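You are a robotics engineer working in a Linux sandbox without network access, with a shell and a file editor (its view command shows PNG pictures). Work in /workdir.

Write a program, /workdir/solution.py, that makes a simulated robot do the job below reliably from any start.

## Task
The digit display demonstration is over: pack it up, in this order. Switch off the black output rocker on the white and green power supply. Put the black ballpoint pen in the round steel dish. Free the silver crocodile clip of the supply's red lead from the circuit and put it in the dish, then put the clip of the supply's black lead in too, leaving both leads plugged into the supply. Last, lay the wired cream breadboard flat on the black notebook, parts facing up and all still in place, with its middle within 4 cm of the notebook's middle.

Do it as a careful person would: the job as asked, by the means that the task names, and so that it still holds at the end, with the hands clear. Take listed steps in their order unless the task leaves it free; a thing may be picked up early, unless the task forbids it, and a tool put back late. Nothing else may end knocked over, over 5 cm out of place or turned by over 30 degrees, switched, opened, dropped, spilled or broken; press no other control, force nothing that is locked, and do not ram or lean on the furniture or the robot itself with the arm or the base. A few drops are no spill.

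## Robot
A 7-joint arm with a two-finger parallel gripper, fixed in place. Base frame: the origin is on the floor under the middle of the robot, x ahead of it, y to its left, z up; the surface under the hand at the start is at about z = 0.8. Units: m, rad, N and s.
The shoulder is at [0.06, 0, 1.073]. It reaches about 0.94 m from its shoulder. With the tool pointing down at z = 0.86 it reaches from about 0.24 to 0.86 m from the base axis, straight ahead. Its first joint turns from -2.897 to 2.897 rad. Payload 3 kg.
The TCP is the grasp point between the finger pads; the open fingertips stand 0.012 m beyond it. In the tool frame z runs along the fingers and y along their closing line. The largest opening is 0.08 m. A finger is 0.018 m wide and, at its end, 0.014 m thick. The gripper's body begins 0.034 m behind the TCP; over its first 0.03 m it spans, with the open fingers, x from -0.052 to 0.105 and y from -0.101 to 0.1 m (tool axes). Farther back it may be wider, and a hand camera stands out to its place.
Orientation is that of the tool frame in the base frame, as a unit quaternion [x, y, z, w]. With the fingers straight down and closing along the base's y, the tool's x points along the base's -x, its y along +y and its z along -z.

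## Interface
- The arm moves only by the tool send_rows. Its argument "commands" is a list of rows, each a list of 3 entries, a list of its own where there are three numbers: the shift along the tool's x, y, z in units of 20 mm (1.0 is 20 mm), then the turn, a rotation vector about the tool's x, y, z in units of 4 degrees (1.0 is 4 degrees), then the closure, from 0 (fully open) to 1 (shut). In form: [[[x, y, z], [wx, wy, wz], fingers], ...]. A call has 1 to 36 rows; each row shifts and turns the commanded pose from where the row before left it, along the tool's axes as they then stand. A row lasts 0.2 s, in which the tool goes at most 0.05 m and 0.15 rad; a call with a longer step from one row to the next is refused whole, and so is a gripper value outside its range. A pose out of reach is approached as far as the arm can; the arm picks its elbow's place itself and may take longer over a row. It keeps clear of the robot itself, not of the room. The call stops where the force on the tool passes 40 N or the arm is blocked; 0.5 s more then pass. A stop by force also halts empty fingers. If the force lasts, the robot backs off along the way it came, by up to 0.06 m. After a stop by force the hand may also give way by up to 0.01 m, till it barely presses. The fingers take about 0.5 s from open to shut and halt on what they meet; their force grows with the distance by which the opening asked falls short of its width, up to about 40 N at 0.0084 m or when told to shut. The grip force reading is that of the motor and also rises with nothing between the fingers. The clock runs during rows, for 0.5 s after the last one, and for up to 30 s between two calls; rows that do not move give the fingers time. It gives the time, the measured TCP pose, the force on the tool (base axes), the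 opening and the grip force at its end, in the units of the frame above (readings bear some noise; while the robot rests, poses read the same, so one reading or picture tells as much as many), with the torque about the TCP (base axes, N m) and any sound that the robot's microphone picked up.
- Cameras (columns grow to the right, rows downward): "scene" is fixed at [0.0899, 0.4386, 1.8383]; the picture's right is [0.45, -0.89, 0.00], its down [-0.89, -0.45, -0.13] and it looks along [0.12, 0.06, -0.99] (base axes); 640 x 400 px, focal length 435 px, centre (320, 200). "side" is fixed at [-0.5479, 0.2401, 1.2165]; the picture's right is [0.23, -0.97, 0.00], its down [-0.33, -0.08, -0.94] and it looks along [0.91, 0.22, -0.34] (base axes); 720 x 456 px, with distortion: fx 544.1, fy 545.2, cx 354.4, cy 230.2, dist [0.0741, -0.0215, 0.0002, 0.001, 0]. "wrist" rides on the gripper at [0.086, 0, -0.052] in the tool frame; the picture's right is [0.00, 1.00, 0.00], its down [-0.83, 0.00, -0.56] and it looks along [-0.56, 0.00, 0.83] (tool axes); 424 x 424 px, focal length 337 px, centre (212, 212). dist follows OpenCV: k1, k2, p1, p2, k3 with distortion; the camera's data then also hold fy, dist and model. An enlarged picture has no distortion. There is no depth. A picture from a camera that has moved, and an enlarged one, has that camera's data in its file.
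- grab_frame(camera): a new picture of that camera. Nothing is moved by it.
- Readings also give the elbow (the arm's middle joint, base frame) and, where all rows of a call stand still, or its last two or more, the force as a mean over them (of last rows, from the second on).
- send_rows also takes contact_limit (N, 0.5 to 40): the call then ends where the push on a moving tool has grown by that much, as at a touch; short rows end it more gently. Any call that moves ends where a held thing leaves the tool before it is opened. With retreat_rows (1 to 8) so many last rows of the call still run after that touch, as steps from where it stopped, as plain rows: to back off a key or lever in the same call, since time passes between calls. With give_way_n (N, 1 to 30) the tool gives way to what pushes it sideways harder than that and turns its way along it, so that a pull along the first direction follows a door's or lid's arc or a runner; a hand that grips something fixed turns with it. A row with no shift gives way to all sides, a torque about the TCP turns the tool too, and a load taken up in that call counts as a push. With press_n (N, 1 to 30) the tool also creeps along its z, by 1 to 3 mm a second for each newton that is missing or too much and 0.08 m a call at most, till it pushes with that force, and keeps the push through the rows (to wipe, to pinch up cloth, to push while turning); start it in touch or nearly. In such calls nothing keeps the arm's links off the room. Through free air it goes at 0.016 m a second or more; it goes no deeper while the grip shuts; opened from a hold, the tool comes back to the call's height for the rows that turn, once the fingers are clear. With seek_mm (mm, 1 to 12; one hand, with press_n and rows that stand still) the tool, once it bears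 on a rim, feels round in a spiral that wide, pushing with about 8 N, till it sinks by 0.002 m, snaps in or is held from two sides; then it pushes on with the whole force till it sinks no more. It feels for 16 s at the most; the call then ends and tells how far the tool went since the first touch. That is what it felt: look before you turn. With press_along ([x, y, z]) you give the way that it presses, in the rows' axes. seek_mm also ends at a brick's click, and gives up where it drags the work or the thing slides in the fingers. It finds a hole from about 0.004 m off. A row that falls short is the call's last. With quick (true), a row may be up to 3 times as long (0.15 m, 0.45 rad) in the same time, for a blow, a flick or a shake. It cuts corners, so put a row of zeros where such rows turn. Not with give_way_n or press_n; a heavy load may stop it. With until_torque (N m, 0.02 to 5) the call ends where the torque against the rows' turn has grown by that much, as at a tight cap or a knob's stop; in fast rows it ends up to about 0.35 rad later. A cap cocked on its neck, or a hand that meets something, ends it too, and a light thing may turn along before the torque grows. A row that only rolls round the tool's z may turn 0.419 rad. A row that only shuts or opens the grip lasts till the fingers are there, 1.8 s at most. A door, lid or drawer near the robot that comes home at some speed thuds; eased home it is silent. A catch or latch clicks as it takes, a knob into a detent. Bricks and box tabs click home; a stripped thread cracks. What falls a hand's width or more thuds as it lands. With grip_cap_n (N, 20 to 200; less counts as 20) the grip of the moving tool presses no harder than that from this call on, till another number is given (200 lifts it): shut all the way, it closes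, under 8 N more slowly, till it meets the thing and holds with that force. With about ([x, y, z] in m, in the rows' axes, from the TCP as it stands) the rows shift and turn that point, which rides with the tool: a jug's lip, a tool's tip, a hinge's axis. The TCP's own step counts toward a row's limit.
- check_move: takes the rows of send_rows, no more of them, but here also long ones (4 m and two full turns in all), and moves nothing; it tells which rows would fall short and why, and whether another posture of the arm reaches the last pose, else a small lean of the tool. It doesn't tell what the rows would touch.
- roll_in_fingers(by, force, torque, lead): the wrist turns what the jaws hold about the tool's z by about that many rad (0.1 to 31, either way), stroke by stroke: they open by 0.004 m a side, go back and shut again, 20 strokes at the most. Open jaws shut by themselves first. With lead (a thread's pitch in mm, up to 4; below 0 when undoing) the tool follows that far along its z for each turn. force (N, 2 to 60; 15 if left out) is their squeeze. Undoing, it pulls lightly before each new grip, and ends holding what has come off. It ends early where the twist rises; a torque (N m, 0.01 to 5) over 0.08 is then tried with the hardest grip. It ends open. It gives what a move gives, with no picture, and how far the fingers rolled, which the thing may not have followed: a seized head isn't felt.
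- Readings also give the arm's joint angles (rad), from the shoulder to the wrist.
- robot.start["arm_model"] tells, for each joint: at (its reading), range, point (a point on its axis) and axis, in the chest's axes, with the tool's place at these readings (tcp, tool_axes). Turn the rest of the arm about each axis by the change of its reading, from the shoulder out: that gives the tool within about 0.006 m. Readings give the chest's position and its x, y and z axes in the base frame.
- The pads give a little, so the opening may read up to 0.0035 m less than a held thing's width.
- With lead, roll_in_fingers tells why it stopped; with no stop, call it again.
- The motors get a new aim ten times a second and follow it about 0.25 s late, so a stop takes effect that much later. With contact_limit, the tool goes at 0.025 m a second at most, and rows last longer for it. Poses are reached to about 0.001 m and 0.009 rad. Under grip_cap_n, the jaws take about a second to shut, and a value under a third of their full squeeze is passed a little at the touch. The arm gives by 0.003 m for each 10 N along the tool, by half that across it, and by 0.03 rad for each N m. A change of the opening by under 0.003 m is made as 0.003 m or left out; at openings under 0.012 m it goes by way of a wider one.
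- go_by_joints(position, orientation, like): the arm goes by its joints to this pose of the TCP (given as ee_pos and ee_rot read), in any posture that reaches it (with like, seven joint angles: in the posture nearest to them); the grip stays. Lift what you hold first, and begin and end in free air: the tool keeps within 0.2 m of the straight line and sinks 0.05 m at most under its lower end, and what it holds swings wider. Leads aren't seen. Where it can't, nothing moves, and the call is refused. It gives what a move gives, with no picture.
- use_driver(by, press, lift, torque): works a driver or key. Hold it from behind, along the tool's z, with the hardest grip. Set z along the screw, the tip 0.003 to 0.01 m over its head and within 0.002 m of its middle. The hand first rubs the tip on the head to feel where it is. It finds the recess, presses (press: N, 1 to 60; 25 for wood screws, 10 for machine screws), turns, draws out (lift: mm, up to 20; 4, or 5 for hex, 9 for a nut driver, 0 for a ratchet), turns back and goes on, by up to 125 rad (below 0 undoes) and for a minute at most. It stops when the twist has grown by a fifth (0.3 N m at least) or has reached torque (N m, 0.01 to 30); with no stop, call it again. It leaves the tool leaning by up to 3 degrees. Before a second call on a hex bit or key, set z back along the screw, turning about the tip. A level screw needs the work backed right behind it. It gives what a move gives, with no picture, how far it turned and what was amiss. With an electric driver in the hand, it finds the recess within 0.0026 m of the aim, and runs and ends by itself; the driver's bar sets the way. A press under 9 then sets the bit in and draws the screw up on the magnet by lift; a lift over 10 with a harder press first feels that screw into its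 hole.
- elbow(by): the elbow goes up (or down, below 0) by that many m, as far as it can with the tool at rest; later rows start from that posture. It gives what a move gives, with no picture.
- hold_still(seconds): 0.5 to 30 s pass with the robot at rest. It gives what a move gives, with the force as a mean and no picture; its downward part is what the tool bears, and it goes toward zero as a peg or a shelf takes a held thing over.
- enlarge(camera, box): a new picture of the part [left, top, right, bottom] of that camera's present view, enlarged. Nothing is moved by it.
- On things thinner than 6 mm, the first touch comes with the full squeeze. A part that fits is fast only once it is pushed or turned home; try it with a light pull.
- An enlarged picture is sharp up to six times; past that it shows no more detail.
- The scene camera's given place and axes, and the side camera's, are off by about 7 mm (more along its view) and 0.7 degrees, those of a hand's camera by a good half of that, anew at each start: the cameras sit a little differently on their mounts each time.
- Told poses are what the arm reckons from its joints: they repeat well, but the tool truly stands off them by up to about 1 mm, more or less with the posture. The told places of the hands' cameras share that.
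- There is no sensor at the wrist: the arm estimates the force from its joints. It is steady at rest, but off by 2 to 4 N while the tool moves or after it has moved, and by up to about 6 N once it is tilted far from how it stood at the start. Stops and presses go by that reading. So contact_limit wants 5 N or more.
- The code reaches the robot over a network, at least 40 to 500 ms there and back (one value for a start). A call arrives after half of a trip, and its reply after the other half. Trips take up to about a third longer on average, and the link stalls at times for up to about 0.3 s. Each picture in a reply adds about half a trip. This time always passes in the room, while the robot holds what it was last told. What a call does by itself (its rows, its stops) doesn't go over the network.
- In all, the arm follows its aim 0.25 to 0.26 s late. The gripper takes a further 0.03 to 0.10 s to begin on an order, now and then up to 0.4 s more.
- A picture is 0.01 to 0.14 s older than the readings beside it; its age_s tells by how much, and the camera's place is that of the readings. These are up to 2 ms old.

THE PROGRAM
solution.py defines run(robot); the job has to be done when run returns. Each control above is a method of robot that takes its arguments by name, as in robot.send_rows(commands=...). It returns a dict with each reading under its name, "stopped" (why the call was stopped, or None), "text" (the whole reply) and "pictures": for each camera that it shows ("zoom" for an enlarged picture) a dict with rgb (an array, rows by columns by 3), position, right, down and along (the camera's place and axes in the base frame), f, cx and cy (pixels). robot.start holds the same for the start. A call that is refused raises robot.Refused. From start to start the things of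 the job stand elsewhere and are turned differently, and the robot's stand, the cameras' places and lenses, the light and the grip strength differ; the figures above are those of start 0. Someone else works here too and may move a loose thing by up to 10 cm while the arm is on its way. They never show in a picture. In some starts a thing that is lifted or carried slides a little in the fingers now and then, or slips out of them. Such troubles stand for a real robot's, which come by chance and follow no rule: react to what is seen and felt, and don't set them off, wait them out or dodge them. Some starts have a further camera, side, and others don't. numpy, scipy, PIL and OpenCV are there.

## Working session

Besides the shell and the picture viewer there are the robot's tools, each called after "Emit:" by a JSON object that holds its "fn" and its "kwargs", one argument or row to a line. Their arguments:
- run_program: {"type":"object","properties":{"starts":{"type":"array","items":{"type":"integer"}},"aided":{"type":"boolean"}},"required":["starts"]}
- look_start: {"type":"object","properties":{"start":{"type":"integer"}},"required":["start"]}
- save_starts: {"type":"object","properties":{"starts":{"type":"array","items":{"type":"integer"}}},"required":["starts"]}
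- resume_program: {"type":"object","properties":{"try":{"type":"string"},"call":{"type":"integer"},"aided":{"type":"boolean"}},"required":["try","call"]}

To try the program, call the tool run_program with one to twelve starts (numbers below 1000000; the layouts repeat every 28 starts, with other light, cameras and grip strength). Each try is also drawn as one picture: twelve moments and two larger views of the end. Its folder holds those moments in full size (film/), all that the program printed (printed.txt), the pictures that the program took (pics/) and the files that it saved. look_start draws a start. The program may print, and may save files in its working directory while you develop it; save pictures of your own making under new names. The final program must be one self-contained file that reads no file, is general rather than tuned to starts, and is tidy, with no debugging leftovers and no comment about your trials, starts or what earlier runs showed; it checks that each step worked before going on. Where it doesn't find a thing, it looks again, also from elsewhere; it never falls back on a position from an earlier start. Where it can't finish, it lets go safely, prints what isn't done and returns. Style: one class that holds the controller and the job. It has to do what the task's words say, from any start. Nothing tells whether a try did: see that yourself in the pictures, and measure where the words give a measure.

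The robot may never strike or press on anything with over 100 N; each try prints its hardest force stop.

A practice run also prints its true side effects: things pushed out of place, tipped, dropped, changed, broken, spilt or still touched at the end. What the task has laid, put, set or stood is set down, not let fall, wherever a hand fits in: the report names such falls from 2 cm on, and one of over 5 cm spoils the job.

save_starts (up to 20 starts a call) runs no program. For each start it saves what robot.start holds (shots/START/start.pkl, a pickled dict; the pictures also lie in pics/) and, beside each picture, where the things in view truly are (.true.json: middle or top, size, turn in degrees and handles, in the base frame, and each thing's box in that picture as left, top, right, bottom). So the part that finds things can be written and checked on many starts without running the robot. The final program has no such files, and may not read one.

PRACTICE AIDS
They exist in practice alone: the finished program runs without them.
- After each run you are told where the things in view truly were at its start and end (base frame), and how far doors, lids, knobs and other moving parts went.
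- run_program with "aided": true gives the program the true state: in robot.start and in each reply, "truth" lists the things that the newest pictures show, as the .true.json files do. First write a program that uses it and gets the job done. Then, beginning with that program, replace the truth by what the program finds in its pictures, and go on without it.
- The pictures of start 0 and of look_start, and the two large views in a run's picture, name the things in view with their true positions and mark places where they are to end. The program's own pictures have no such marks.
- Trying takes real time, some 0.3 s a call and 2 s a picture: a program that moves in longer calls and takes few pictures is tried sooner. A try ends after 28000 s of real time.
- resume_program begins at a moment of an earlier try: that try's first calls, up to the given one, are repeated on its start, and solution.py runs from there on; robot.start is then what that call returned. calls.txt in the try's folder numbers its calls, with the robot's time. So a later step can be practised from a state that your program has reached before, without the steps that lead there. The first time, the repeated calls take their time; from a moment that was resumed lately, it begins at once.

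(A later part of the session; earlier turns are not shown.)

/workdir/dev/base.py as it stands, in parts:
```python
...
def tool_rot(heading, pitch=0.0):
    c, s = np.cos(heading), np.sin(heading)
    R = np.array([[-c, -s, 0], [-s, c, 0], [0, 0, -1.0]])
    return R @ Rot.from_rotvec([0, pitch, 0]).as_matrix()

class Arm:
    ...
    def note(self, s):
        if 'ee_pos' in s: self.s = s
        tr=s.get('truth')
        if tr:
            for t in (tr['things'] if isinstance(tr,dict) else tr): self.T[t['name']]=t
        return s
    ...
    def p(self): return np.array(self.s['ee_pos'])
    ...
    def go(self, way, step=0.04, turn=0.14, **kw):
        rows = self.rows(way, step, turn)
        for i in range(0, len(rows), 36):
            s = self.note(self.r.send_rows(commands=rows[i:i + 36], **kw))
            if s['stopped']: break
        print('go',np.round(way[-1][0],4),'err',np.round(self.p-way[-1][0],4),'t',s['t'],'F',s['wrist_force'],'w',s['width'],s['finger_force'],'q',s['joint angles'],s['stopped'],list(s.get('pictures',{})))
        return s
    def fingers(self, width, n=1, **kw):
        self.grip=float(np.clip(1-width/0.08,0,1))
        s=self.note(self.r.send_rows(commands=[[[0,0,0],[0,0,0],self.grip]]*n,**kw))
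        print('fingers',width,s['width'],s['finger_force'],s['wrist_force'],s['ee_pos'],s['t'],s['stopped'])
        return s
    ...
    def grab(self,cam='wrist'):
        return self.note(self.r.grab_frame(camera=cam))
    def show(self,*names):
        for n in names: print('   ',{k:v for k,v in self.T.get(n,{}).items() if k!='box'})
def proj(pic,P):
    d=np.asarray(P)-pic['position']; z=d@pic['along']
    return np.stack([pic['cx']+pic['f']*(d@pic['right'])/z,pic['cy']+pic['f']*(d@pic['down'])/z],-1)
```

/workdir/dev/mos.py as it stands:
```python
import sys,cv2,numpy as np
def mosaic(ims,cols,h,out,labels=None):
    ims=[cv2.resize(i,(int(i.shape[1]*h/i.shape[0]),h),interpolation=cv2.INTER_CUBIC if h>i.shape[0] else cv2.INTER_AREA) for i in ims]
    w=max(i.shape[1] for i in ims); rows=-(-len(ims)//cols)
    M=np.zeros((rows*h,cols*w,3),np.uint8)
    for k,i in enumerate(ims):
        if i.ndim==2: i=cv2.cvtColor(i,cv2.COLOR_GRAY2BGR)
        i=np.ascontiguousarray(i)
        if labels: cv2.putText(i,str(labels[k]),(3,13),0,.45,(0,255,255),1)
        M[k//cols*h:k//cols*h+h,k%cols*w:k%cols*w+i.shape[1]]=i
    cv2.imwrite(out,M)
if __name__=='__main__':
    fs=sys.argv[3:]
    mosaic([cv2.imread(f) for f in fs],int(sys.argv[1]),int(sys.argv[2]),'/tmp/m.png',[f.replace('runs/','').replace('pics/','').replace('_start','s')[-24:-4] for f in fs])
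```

Emit:
{"fn": "run_program", "kwargs": {
  "starts": [5],
  "aided": true
}}

```text
start 5: the program ran to its end; ended at 25 s after 28 calls; force stops 0; side effects: none; picture: runs/004_start5/film.png
truly, at the start (base frame, m): supply output switch middle [0.04, 0.844, 0.87], turned to 10.0 degrees (shut -10.0, open 10.0); ballpoint pen middle [0.334, 0.658, 0.811], turned -77.0 degrees; steel parts dish middle [0.141, 0.401, 0.821], turned 5.0 degrees; red lead alligator clip middle [0.277, 0.638, 0.803], turned -14.0 degrees; black lead alligator clip middle [0.092, 0.656, 0.806], turned 128.0 degrees; wired breadboard middle [0.335, 0.748, 0.804], turned 0.0 degrees; notebook middle [0.365, 0.386, 0.806], turned -70.0 degrees; pen click button middle [0.349, 0.591, 0.804], slid to -0.0 (shut 0.0, open 0.006); red lead clip jaw middle [0.288, 0.657, 0.804], turned to 0.0 degrees (shut 0.0, open 21.0); red supply lead middle [0.062, 0.661, 0.814]; supply wire middle [0.292, 0.682, 0.807], turned 0.0 degrees
truly, at the end (base frame, m): supply output switch middle [0.04, 0.844, 0.87], turned to -10.0 degrees (shut -10.0, open 10.0); ballpoint pen middle [0.334, 0.658, 0.811], turned -77.0 degrees; steel parts dish middle [0.141, 0.401, 0.821], turned 5.0 degrees; red lead alligator clip middle [0.277, 0.638, 0.803], turned -14.0 degrees; black lead alligator clip middle [0.092, 0.656, 0.806], turned 128.0 degrees; wired breadboard middle [0.335, 0.748, 0.804], turned 0.0 degrees; notebook middle [0.365, 0.386, 0.806], turned -70.0 degrees; black supply lead plug middle [-0.013, 0.834, 0.874], turned 0.0 degrees; red supply lead plug middle [-0.047, 0.834, 0.874], turned 0.0 degrees; current limit selector middle [0.004, 0.881, 0.873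], turned to 80.0 degrees (shut 0.0, open 120.0); voltage selector middle [-0.064, 0.881, 0.873], turned to 80.0 degrees (shut 0.0, open 160.0); supply mains switch middle [-0.098, 0.844, 0.87], turned to 10.0 degrees (shut -10.0, open 10.0); bench power supply middle [-0.03, 0.89, 0.834], turned 0.0 degrees; black supply lead middle [0.074, 0.699, 0.815]; red supply lead middle [0.062, 0.661, 0.814]; loose thirty-nine ohm resistor middle [0.15, 0.88, 0.801], turned -62.0 degrees
truly, parts that move: supply output switch turns from -10 (shut) to 10 (open) degrees: 10 at the start, -10 to 10 on the way, -10 at the end; pen click button slides from 0 (shut) to 6 (open) mm: -0 at the start, -0 to -0 on the way, -0 at the end; red lead clip jaw turns from 0 (shut) to 21 (open) degrees: 0 at the start, 0 to 0 on the way, 0 at the end; black lead clip jaw turns from 0 (shut) to 21 (open) degrees: -2.2 at the start, -2.2 to -2.2 on the way, -2.2 at the end; calculator clear key slides from 0 (shut) to 2 (open) mm: -0 at the start, -0 to -0 on the way, -0 at the end; calculator one key slides from 0 (shut) to 2 (open) mm: -0 at the start, -0 to -0 on the way, -0 at the end; calculator zero key slides from 0 (shut) to 2 (open) mm: -0 at the start, -0 to -0 on the way, -0 at the end; calculator two key slides from 0 (shut) to 2 (open) mm: -0 at the start, -0 to -0 on the way, -0 at the end
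ist_force: [-0.1, 2.0, 2.7]
ft_torque: [-0.33, 0.01, 0.05]
width: 0.0
finger_force: 16.7
joint angles: [1.585, 1.073, 0.021, 0.927, -0.031, 0.881, 0.038]
elbow: [0.0541, 0.3168, 1.1508]
joints allow a turn about the tool's z of: [2.269, -3.84]
chest position: [0.0001, -0.0001, 1.0731]
chest axes: [[1.0, 0.0, 0.0], [0.0, 1.0, 0.0], [0.0, 0.0, 1.0]]
stopped in row 5: the force on the tool changed by as much as was asked; the commanded pose now lies on the row's line, as far along as the tool got dict_keys(['stopped', 'text', 't', 'ee_pos', 'ee_rot', 'wrist_force', 'ft_torque', 'width', 'finger_force', 'joint angles', 'elbow', "joints allow a turn about the tool's z of", 'chest position', 'chest axes', 'stopped in row 5', 'truth', 'pictures'])
    {'name': 'supply output switch', 'centre': [0.04, 0.844, 0.87], 'moves': 'turns', 'axis': [-1.0, 0.0, 0.0], 'pivot': [0.04, 0.844, 0.868], 'now': 9.8, 'shut_open': [-10.0, 10.0]}
go [0.04   0.8388 0.8796] err [-0.0005 -0.0001  0.0071] t 22.4 F [-0.6, 2.5, 0.8] w 0.0 16.1 q [1.585, 1.079, 0.021, 0.923, -0.031, 0.88, 0.038] stopped in row 4: the force on the tool changed by as much as was asked; the commanded pose now lies on the row's line, as far along as the tool got []
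t: 22.4
ee_pos: [0.0395, 0.8387, 0.8867]
ee_rot: [0.701, -0.701, -0.092, -0.092]
wrist_force: [-0.6, 2.5, 0.8]
ft_torque: [-0.39, -0.08, -0.06]
width: 0.0
finger_force: 16.1
joint angles: [1.585, 1.079, 0.021, 0.923, -0.031, 0.88, 0.038]
elbow: [0.054, 0.3169, 1.1498]
joints allow a turn about the tool's z of: [2.269, -3.84]
chest position: [0.0001, -0.0001, 1.0731]
chest axes: [[1.0, 0.0, 0.0], [0.0, 1.0, 0.0], [0.0, 0.0, 1.0]]
heard: click
stopped in row 4: the force on the tool changed by as much as was asked; the commanded pose now lies on the row's line, as far along as the tool got
    {'name': 'supply output switch', 'centre': [0.04, 0.844, 0.87], 'moves': 'turns', 'axis': [-1.0, 0.0, 0.0], 'pivot': [0.04, 0.844, 0.868], 'now': -10.0, 'shut_open': [-10.0, 10.0]}
go [0.04   0.8388 0.9176] err [0.0006 0.     0.0001] t 23.3 F [-2.6, 2.7, -1.8] w 0.0 16.8 q [1.581, 1.037, 0.026, 0.918, -0.035, 0.927, 0.038] None []
    {'name': 'supply output switch', 'centre': [0.04, 0.844, 0.87], 'moves': 'turns', 'axis': [-1.0, 0.0, 0.0], 'pivot': [0.04, 0.844, 0.868], 'now': -10.0, 'shut_open': [-10.0, 10.0]}
go [0.005  0.8181 0.996 ] err [-0.0003 -0.0004  0.001 ] t 24.9 F [-2.8, 1.9, 0.7] w 0.0 16.8 q [1.658, 1.126, -0.058, 0.508, 0.044, 1.4, 0.061] None []
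```

```bash
cd /workdir/runs/004_start5; grep -E "^(go|fing|\[)" printed.txt | cut -c1-200; cd pics; python3 /workdir/dev/mos.py 4 320 $(ls *.png | grep -v ^000)
```

```text
go [0.141 0.401 0.95 ] err [-0.0004  0.0002  0.0001] t 3.2 F [1.7, 1.0, 1.7] w 0.08 0.0 q [1.429, -0.216, -0.059, 2.662, -0.016, 0.7, -0.194] None []
[1.0316 0.2222 1.1309] 2.805620671621617
go [0.385 0.448 0.95 ] err [ 0.0012 -0.001   0.0006] t 5.2 F [-4.1, 3.4, 0.2] w 0.08 0.1 q [1.248, 0.18, -0.314, 2.182, 0.084, 0.791, -0.347] None []
fingers 0 0.0 14.0 [-2.1, 2.7, 1.0] [0.3856, 0.4464, 0.9504] 7.0 None
go [0.385 0.448 0.95 ] err [0.0003 0.0004 0.0007] t 10.2 F [-1.0, 0.8, -3.5] w 0.0 13.7 q [1.408, 0.195, -0.473, 2.178, 0.127, 0.796, 1.192] None []
fingers 0.03 0.03 0.1 [-0.8, 0.9, -3.3] [0.3854, 0.4483, 0.9506] 11.8 None
fingers 0 0.0 16.6 [-0.9, 0.8, -3.5] [0.3854, 0.4483, 0.9506] 13.6 None
go [0.04   0.8388 0.9176] err [0.0004 0.0006 0.0006] t 18.2 F [-0.8, 2.3, -1.3] w 0.0 16.4 q [1.587, 1.042, 0.017, 0.909, -0.026, 0.934, 0.035] None []
go [0.04   0.8388 0.8926] err [0.0005 0.0007 0.0022] t 19.1 F [0.2, 1.5, -0.7] w 0.0 16.4 q [1.585, 1.07, 0.019, 0.922, -0.03, 0.89, 0.037] None []
go [0.04   0.8388 0.8816] err [-0.0002 -0.0004  0.007 ] t 20.9 F [-0.1, 2.0, 2.7] w 0.0 16.7 q [1.585, 1.073, 0.021, 0.927, -0.031, 0.881, 0.038] stopped in row 5: the force on the tool changed by as 
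finger_force: 16.7
go [0.04   0.8388 0.8796] err [-0.0005 -0.0001  0.0071] t 22.4 F [-0.6, 2.5, 0.8] w 0.0 16.1 q [1.585, 1.079, 0.021, 0.923, -0.031, 0.88, 0.038] stopped in row 4: the force on the tool changed by as m
finger_force: 16.1
go [0.04   0.8388 0.9176] err [0.0006 0.     0.0001] t 23.3 F [-2.6, 2.7, -1.8] w 0.0 16.8 q [1.581, 1.037, 0.026, 0.918, -0.035, 0.927, 0.038] None []
go [0.005  0.8181 0.996 ] err [-0.0003 -0.0004  0.001 ] t 24.9 F [-2.8, 1.9, 0.7] w 0.0 16.8 q [1.658, 1.126, -0.058, 0.508, 0.044, 1.4, 0.061] None []
```

View /tmp/m.png

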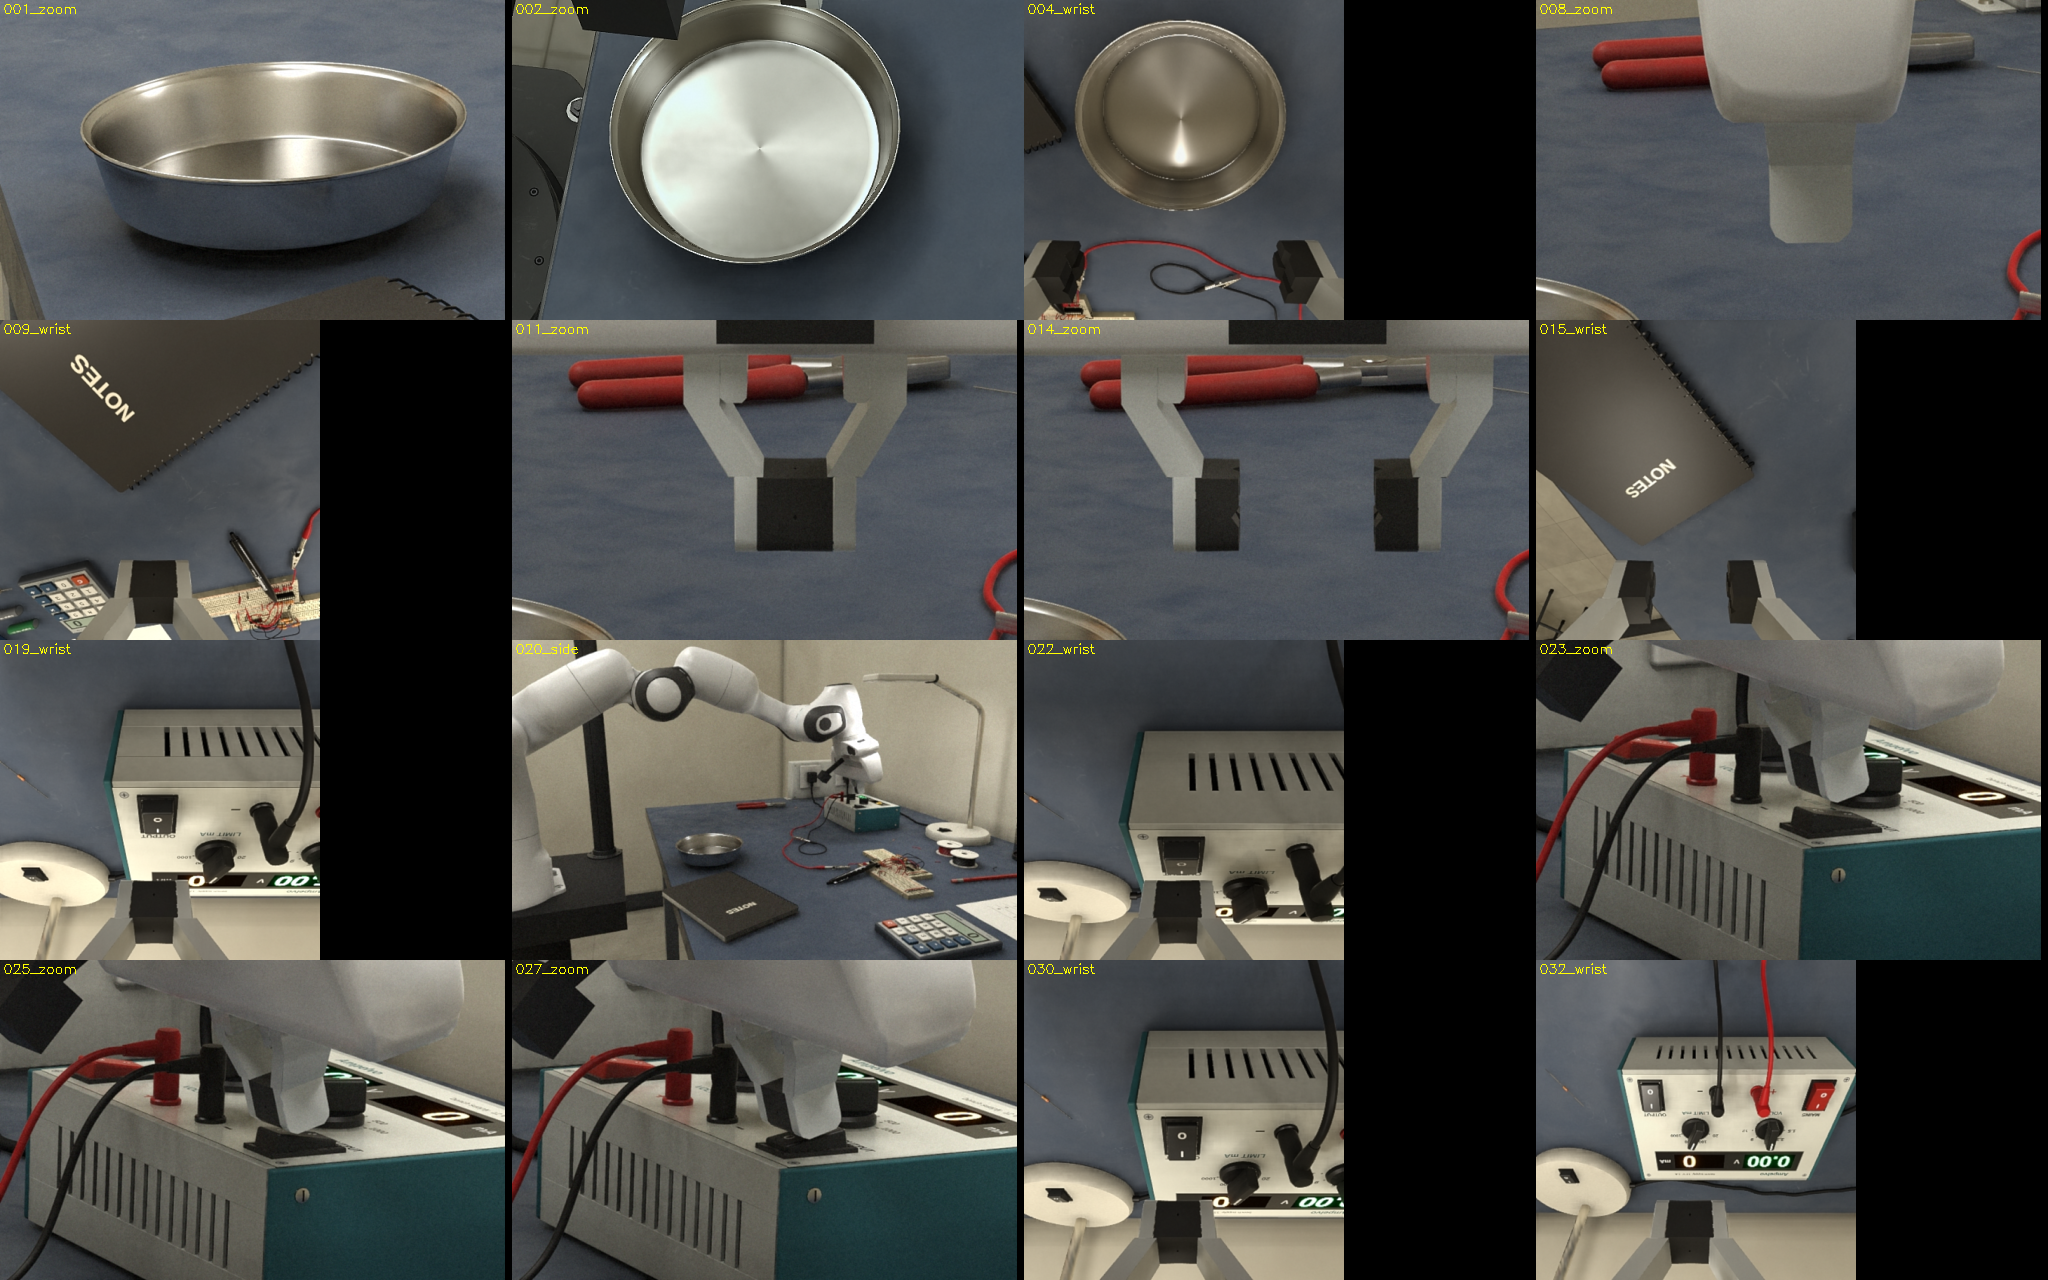

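```bash
cd /workdir; sed -i "s/'q',s\['joint angles'\],s\['stopped'\],list(s.get('pictures',{})))/'q',np.round(s['joint angles'],1),(s['stopped'] or '')[:70],s.get('heard',''))/" dev/base.py; cat > dev/e3.py <<'E'
def run(robot):
    a=Arm(robot)
    b=a.T['wired breadboard']; y=np.radians(b['yaw']); c=np.array(b['centre']); c[2]=0
    B=lambda x,yy,z: c+Rot.from_rotvec([0,0,y]).apply([x,yy,z])
    U=lambda h: np.array([np.cos(h),np.sin(h),0]); Z=np.array([0,0,1.]); rad=np.radians
    def at(p,z): return np.array([p[0],p[1],z])
    def zoom(cam,P,h):
        u=proj(robot.start['pictures'][cam],P); return a.note(robot.enlarge(camera=cam,box=[int(u[0]-h),int(u[1]-h),int(u[0]+h),int(u[1]+h)]))
    H=y+np.pi/2
    d=np.array(a.T['steel parts dish']['centre'])
    plug=B(-.365,.086,.87); away=np.arctan2(*(d-plug)[[1,0]])
    # pen
    h=y+rad(103); P=np.array(a.T['ballpoint pen']['centre'])
    R=tool_rot(h,rad(-8)); a.fingers(.032)
    a.go([(at(P,.92),R)]); a.grab()
    a.go([(at(P,.85),R)]); a.go([(at(P,.816),R)],step=.015); a.fingers(0,4,grip_cap_n=20); a.grab()
    a.go([(at(P,.86),R)],step=.015); a.grab(); a.show('ballpoint pen')
    h=away+np.pi; R=tool_rot(h,rad(12))
    a.go([(at(d,.885),R)],step=.025); a.grab(); a.show('ballpoint pen')
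    a.go([(at(d,.828)-.002*U(h),R)],step=.005,contact_limit=5); a.grab(); zoom('side',d,50); a.show('ballpoint pen','pen click button')
    a.fingers(.025,3); a.go([(at(d,.95),tool_rot(h))],step=.02); a.grab(); zoom('side',d,50); a.show('ballpoint pen','pen click button','steel parts dish')
    for name,side in (('red',1),('black',-1)):
        a.grab('scene')
        t=a.T[name+' lead alligator clip']; h=rad(t['yaw']+90); P=np.array(t['centre'])+.001*U(h)+.003*U(h-np.pi/2)
        R=tool_rot(h); a.fingers(.026)
        a.go([(at(P,.92),tool_rot(H)),(at(P,.9),R)]); a.grab()
        a.go([(at(P,.84),R)]); a.go([(at(P,.8135),R)],step=.01); a.grab()
        a.fingers(0,6,grip_cap_n=20); a.note(robot.enlarge(camera='wrist',box=[112,224,312,424])); zoom('side',P,30); a.show(name+' lead alligator clip',name+' lead clip jaw','supply wire')
        a.go([(at(P,.815)-.015*U(h),R)],step=.005); a.grab(); a.go([(at(a.p,.87),R)],step=.015); a.grab(); a.show(name+' lead alligator clip',name+' lead clip jaw','supply wire')
        h2=away+rad(50)
        R=tool_rot(h2,rad(15)); G=d+side*.025*U(away+np.pi/2)
        a.go([(at(G,.875),R)],step=.025); a.grab()
        a.go([(at(G,.826),R)],step=.005,contact_limit=5); a.grab(); zoom('side',d,50); a.show(name+' lead alligator clip')
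        a.fingers(.022,3); a.go([(at(d,.95),tool_rot(h2))],step=.02); a.grab(); zoom('side',d,50); a.show(name+' lead alligator clip','ballpoint pen','steel parts dish')
    n=np.array(a.T['notebook']['centre'])
    P=B(.062,-.0272,.814); R=tool_rot(y); a.fingers(.08)
    a.go([(at(P,.92),R)]); a.grab(); a.go([(at(P,.84),R)]); a.go([(at(P,.8135),R)],step=.01); a.grab()
    a.fingers(0,6,grip_cap_n=200); a.grab(); a.show('wired breadboard')
    a.go([(at(P,.845),R)],step=.01); a.grab(); zoom('side',P,70); a.show('wired breadboard')
    G=n+(P-c)
    a.go([(at(G,.845),R)],step=.02); a.grab(); zoom('side',n,70); a.show('wired breadboard')
    a.go([(at(G,.8262),R)],step=.004,contact_limit=6); a.fingers(.08,3); a.go([(at(G,.95),R)]); a.grab(); a.grab('scene'); a.show('wired breadboard','notebook')
E
cat dev/base.py dev/e3.py > solution.py
```

```text
(no output)
```

Emit:
{"fn": "run_program", "kwargs": {
  "starts": [1],
  "aided": true
}}

```text
start 1: the program ran to its end; ended at 87 s after 83 calls; force stops 0; side effects: none; picture: runs/005_start1/film.png
truly, at the start (base frame, m): supply output switch middle [0.59, 0.533, 0.87], turned to 10.0 degrees (shut -10.0, open 10.0); ballpoint pen middle [0.666, 0.194, 0.811], turned -122.0 degrees; steel parts dish middle [0.41, 0.17, 0.821], turned 157.0 degrees; red lead alligator clip middle [0.612, 0.219, 0.803], turned -59.0 degrees; black lead alligator clip middle [0.381, 0.449, 0.804], turned -24.0 degrees; wired breadboard middle [0.73, 0.256, 0.804], turned -45.0 degrees; notebook middle [0.62, -0.103, 0.806], turned 64.0 degrees; bench lamp head middle [0.682, 0.47, 1.201], turned to -0.0 degrees (shut 0.0, open 45.0); red supply lead middle [0.476, 0.388, 0.814]; black supply lead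 middle [0.455, 0.438, 0.817]; black lead clip jaw middle [0.395, 0.466, 0.804], turned to -2.2 degrees (shut 0.0, open 21.0); red lead clip jaw middle [0.633, 0.225, 0.804], turned to 0.0 degrees (shut 0.0, open 21.0); supply wire middle [0.653, 0.241, 0.807], turned -45.0 degrees; pen click button middle [0.629, 0.136, 0.804], slid to -0.0 (shut 0.0, open 0.006); black supply lead plug middle [0.545, 0.564, 0.874], turned -45.0 degrees; ten-way switch block middle [0.691, 0.257, 0.81], turned -45.0 degrees
truly, at the end (base frame, m): supply output switch middle [0.59, 0.533, 0.87], turned to 10.0 degrees (shut -10.0, open 10.0); ballpoint pen middle [0.402, 0.166, 0.829], turned -108.0 degrees; steel parts dish middle [0.41, 0.17, 0.821], turned 157.0 degrees; red lead alligator clip middle [0.435, 0.165, 0.829], turned -121.0 degrees; black lead alligator clip middle [0.383, 0.203, 0.842], turned -139.0 degrees; wired breadboard middle [0.619, -0.101, 0.817], turned -46.0 degrees; notebook middle [0.62, -0.103, 0.806], turned 64.0 degrees; large unused loop jumper middle [0.606, -0.154, 0.826], turned -46.0 degrees; tall unused rail jumper middle [0.631, -0.123, 0.826], turned -46.0 degrees; plus link jumper middle [0.644, -0.129, 0.822], turned -46.0 degrees; near board plus rail jumper middle [0.671, -0.195, 0.821], turned -46.0 degrees; near board ground rail jumper middle [0.676, -0.197, 0.821], turned -46.0 degrees; small unused loop jumper middle [0.599, -0.145, 0.823], turned -46.0 degrees; chip ground jumper middle [0.646, -0.114, 0.823], turned -46.0 degrees; bit eight jumper middle [0.617, -0.101, 0.83], turned -46.0 degrees; far board plus rail jumper middle [0.665, -0.111, 0.821], turned -46.0 degrees
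truly, parts that move: supply output switch turns from -10 (shut) to 10 (open) degrees: 10 at the start, 10 to 10 on the way, 10 at the end; bench lamp head turns from 0 (shut) to 45 (open) degrees: -0 at the start, -0 to -0 on the way, -0 at the end; black lead clip jaw turns from 0 (shut) to 21 (open) degrees: -2.2 at the start, -2.2 to 13.7 on the way, -2.2 at the end; red lead clip jaw turns from 0 (shut) to 21 (open) degrees: 0 at the start, -2.2 to 14.5 on the way, -2.2 at the end; pen click button slides from 0 (shut) to 6 (open) mm: -0 at the start, -0 to -0 on the way, -0 at the end; supply mains switch turns from -10 (shut) to 10 (open) degrees: 10 at the start, 10 to 10 on the way, 10 at the end; voltage selector turns from 0 (shut) to 160 (open) degrees: 80 at the start, 80 to 80 on the way, 80 at the end; current limit selector turns from 0 (shut) to 120 (open) degrees: 80 at the start, 80 to 80 on the way, 80 at the end
1 -0.0017 -0.0004] t 65.9 F [0.4, 0.5, -0.4] w 0.0214 0.0 q [ 0.5 -0.3 -0.   2.7 -0.   0.7  1.4]  
    {'name': 'black lead alligator clip', 'centre': [0.383, 0.203, 0.842], 'size': [0.011, 0.073, 0.007], 'yaw': -139.0, 'tilt': 39, 'foot_top_z': [0.832, 0.851]}
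    {'name': 'ballpoint pen', 'centre': [0.402, 0.166, 0.829], 'size': [0.128, 0.013, 0.015], 'yaw': -108.0, 'tilt': 113, 'foot_top_z': [0.806, 0.852]}
    {'name': 'steel parts dish', 'centre': [0.41, 0.17, 0.821], 'size': [0.15, 0.146, 0.042], 'yaw': 157.0, 'tilt': 0, 'foot_top_z': [0.8, 0.842]}
fingers 0.08 0.0799 0.0 [0.5, 0.4, -0.2] [0.41, 0.1685, 0.9494] 67.6 None
go [0.7546 0.1929 0.92  ] err [-0.0002  0.0006 -0.0001] t 70.1 F [-0.4, -0.7, -0.1] w 0.0799 0.2 q [ 0.3  0.7 -0.1  1.4  0.   1.   1. ]  
go [0.7546 0.1929 0.84  ] err [0.0003 0.0003 0.0004] t 71.4 F [0.6, 0.2, 0.0] w 0.0799 0.1 q [ 0.3  0.8 -0.1  1.5  0.1  0.9  1. ]  
go [0.7546 0.1929 0.8135] err [-0.     -0.0001 -0.0004] t 72.6 F [0.5, -0.6, -1.0] w 0.0799 0.1 q [ 0.3  0.9 -0.1  1.4  0.1  0.8  1. ]  
fingers 0 0.0547 25.6 [-1.1, -0.1, -1.1] [0.7545, 0.1925, 0.8131] 74.9 None
    {'name': 'wired breadboard', 'centre': [0.729, 0.258, 0.804], 'size': [0.233, 0.109, 0.008], 'yaw': -46.0, 'tilt': 0, 'foot_top_z': [0.8, 0.809]}
go [0.7546 0.1929 0.845 ] err [-0.0006  0.0001  0.    ] t 76.6 F [0.5, 0.4, -2.1] w 0.0547 24.7 q [ 0.3  0.8 -0.1  1.5  0.1  0.9  1. ]  
    {'name': 'wired breadboard', 'centre': [0.729, 0.258, 0.836], 'size': [0.233, 0.109, 0.008], 'yaw': -45.0, 'tilt': 0, 'foot_top_z': [0.831, 0.841]}
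go [ 0.6446 -0.1661  0.845 ] err [-0.0006  0.0007 -0.0008] t 81.5 F [-0.4, 0.1, -1.4] w 0.0547 25.1 q [-0.1  0.5 -0.1  2.   0.1  0.6  0.4]  
    {'name': 'wired breadboard', 'centre': [0.619, -0.1, 0.836], 'size': [0.233, 0.109, 0.008], 'yaw': -46.0, 'tilt': 0, 'foot_top_z': [0.831, 0.841]}
go [ 0.6446 -0.1661  0.8262] err [ 0.0005 -0.      0.0005] t 83.6 F [-0.8, 0.8, -1.4] w 0.0547 25.0 q [-0.1  0.5 -0.1  2.   0.1  0.6  0.4]  
fingers 0.08 0.0797 0.1 [-0.1, 1.2, -0.6] [0.6447, -0.1663, 0.826] 85.0 None
go [ 0.6446 -0.1661  0.95  ] err [-0.0007 -0.      0.0001] t 86.5 F [-0.2, 1.9, -1.0] w 0.0797 0.0 q [-0.1  0.3 -0.2  2.   0.1  0.9  0.5]  
    {'name': 'wired breadboard', 'centre': [0.619, -0.101, 0.817], 'size': [0.233, 0.109, 0.008], 'yaw': -46.0, 'tilt': 0, 'foot_top_z': [0.813, 0.821]}
    {'name': 'notebook', 'centre': [0.62, -0.103, 0.806], 'size': [0.155, 0.21, 0.013], 'yaw': 64.0, 'tilt': 0, 'foot_top_z': [0.8, 0.813]}
```

```bash
cd /workdir/runs/005_start1; head -58 printed.txt | sed "s/'size': \[[^]]*\],//; s/ q \[[^]]*\]//; s/err \[[^]]*\]//; s/'name': //; s/'moves.*'now'//" | cut -c1-170; cd pics; python3 /workdir/dev/mos.py 7 250 $(ls *wrist.png | grep -v ^000); cp /tmp/m.png /tmp/a.png; python3 /workdir/dev/mos.py 4 280 $(ls *zoom.png)
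```

```text
fingers 0.032 0.0326 0.0 [0.1, -0.1, 0.1] [0.4072, 0.2502, 1.1409] 1.0 None
go [0.666 0.194 0.92 ]  t 3.5 F [0.1, 1.4, -0.3] w 0.0326 0.1  
go [0.666 0.194 0.85 ]  t 4.7 F [-0.7, 0.3, 0.2] w 0.0326 0.0  
go [0.666 0.194 0.816]  t 6.0 F [0.1, 0.5, 0.1] w 0.0326 0.1  
fingers 0 0.0113 15.2 [0.1, 0.3, -0.1] [0.6665, 0.194, 0.8161] 8.1 None
go [0.666 0.194 0.86 ]  t 9.6 F [-0.2, -0.2, -1.0] w 0.0113 15.7  
    {'ballpoint pen', 'centre': [0.667, 0.193, 0.854],  'yaw': -122.0, 'tilt': 105, 'foot_top_z': [0.84, 0.869]}
go [0.41  0.17  0.885]  t 12.7 F [0.5, 2.0, -0.6] w 0.0113 15.5  
    {'ballpoint pen', 'centre': [0.411, 0.168, 0.881],  'yaw': -107.0, 'tilt': 104, 'foot_top_z': [0.858, 0.905]}
go [0.4094 0.1681 0.828 ]  t 16.1 F [-0.3, 0.9, 0.6] w 0.0115 16.3 stopped in row 12: the force on the tool changed by as much as was ask 
    {'ballpoint pen', 'centre': [0.41, 0.166, 0.829],  'yaw': -107.0, 'tilt': 104, 'foot_top_z': [0.807, 0.851]}
    {'pen click button', 'centre': [0.39, 0.102, 0.845], : -0.0, 'shut_open': [0.0, 0.006]}
fingers 0.025 0.0245 0.1 [-0.3, 1.0, -0.2] [0.4103, 0.1687, 0.8339] 18.0 None
go [0.41 0.17 0.95]  t 19.9 F [-0.4, 0.4, -0.3] w 0.0245 0.1  
    {'ballpoint pen', 'centre': [0.41, 0.166, 0.829],  'yaw': -107.0, 'tilt': 104, 'foot_top_z': [0.807, 0.851]}
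    {'pen click button', 'centre': [0.39, 0.102, 0.845], : -0.0, 'shut_open': [0.0, 0.006]}
    {'steel parts dish', 'centre': [0.41, 0.17, 0.821],  'yaw': 157.0, 'tilt': 0, 'foot_top_z': [0.8, 0.842]}
fingers 0.026 0.0245 0.0 [-0.2, 0.4, 0.2] [0.409, 0.1702, 0.9502] 21.4 None
go [0.6144 0.2169 0.9   ]  t 23.6 F [0.4, 0.6, -0.3] w 0.0245 0.0  
go [0.6144 0.2169 0.84  ]  t 24.9 F [-0.8, 0.5, -0.8] w 0.0245 0.0  
go [0.6144 0.2169 0.8135]  t 26.2 F [0.1, 0.3, 0.2] w 0.0245 0.0  
fingers 0 0.0056 20.6 [0.2, 0.6, 0.4] [0.6148, 0.2172, 0.8133] 28.6 None
    {'red lead alligator clip', 'centre': [0.613, 0.217, 0.803],  'yaw': -49.0, 'tilt': 0, 'foot_top_z': [0.8, 0.807]}
    {'red lead clip jaw', 'centre': [0.633, 0.226, 0.804], : 13.4, 'shut_open': [0.0, 21.0]}
    {'supply wire', 'centre': [0.652, 0.243, 0.807],  'yaw': -46.0, 'tilt': 0, 'foot_top_z': [0.801, 0.813]}
go [0.6015 0.2092 0.815 ]  t 30.5 F [-0.5, 0.4, -0.3] w 0.0056 20.2  
go [0.6014 0.209  0.87  ]  t 32.2 F [0.0, 1.2, -0.2] w 0.0056 19.7  
    {'red lead alligator clip', 'centre': [0.6, 0.209, 0.859],  'yaw': -49.0, 'tilt': 0, 'foot_top_z': [0.856, 0.863]}
    {'red lead clip jaw', 'centre': [0.62, 0.217, 0.859], : 13.6, 'shut_open': [0.0, 21.0]}
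    {'supply wire', 'centre': [0.652, 0.243, 0.807],  'yaw': -46.0, 'tilt': 0, 'foot_top_z': [0.801, 0.813]}
go [0.4339 0.1627 0.875 ]  t 35.5 F [0.1, 0.6, 0.0] w 0.0056 20.5  
go [0.4339 0.1627 0.826 ]  t 38.3 F [-0.6, -0.4, 1.2] w 0.0052 20.3 stopped in row 10: the force on the tool changed by as much as was ask 
    {'red lead alligator clip', 'centre': [0.434, 0.165, 0.827],  'yaw': -138.0, 'tilt': 16, 'foot_top_z': [0.814, 0.841]}
fingers 0.022 0.0223 0.0 [-0.7, -0.1, 0.2] [0.4348, 0.1618, 0.8366] 40.2 None
go [0.41 0.17 0.95]  t 42.1 F [-1.7, -0.2, -0.7] w 0.0223 0.1  
    {'red lead alligator clip', 'centre': [0.434, 0.165, 0.827],  'yaw': -126.0, 'tilt': 26, 'foot_top_z': [0.813, 0.841]}
    {'ballpoint pen', 'centre': [0.402, 0.166, 0.829],  'yaw': -108.0, 'tilt': 108, 'foot_top_z': [0.807, 0.852]}
    {'steel parts dish', 'centre': [0.41, 0.17, 0.821],  'yaw': 157.0, 'tilt': 0, 'foot_top_z': [0.8, 0.842]}
fingers 0.026 0.0263 0.0 [-1.6, -0.1, -0.6] [0.4097, 0.1701, 0.9496] 43.6 None
go [0.3841 0.4487 0.9   ]  t 47.5 F [-0.7, 1.4, -0.6] w 0.0263 0.0  
go [0.3841 0.4487 0.84  ]  t 48.7 F [-0.7, 1.5, -0.1] w 0.0263 0.0  
go [0.3841 0.4487 0.8135]  t 50.0 F [-0.5, 0.2, -0.2] w 0.0263 0.1  
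fingers 0 0.0056 20.3 [-0.3, 0.2, -0.1] [0.3837, 0.449, 0.814] 52.6 None
    {'black lead alligator clip', 'centre': [0.383, 0.448, 0.804],  'yaw': -14.0, 'tilt': 0, 'foot_top_z': [0.8, 0.807]}
    {'black lead clip jaw', 'centre': [0.394, 0.467, 0.804], : 13.5, 'shut_open': [0.0, 21.0]}
    {'supply wire', 'centre': [0.652, 0.243, 0.807],  'yaw': -46.0, 'tilt': 0, 'foot_top_z': [0.801, 0.813]}
go [0.378 0.435 0.815]  t 54.5 F [-0.5, 0.3, -0.1] w 0.0056 20.7  
go [0.3784 0.4346 0.87  ]  t 56.2 F [-0.2, -0.3, -0.6] w 0.0054 19.8  
    {'black lead alligator clip', 'centre': [0.376, 0.434, 0.86],  'yaw': -14.0, 'tilt': 0, 'foot_top_z': [0.856, 0.864]}
    {'black lead clip jaw', 'centre': [0.388, 0.453, 0.86], : 13.7, 'shut_open': [0.0, 21.0]}
    {'supply wire', 'centre': [0.652, 0.243, 0.807],  'yaw': -46.0, 'tilt': 0, 'foot_top_z': [0.801, 0.813]}
go [0.3861 0.1773 0.875 ]  t 60.3 F [0.4, -0.3, -0.7] w 0.0056 20.5  
go [0.3861 0.1773 0.826 ]  t 62.2 F [0.9, 0.7, -0.9] w 0.0056 20.2 stopped in row 5: the force on the tool changed by as much as was aske 
    {'black lead alligator clip', 'centre': [0.386, 0.181, 0.849],  'yaw': -137.0, 'tilt': 9, 'foot_top_z': [0.839, 0.858]}
fingers 0.022 0.0214 0.1 [0.6, 0.7, -0.9] [0.3861, 0.1782, 0.8591] 64.1 None
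go [0.41 0.17 0.95]  t 65.9 F [0.4, 0.5, -0.4] w 0.0214 0.0  
    {'black lead alligator clip', 'centre': [0.383, 0.203, 0.842],  'yaw': -139.0, 'tilt': 39, 'foot_top_z': [0.832, 0.851]}
    {'ballpoint pen', 'centre': [0.402, 0.166, 0.829],  'yaw': -108.0, 'tilt': 113, 'foot_top_z': [0.806, 0.852]}
```

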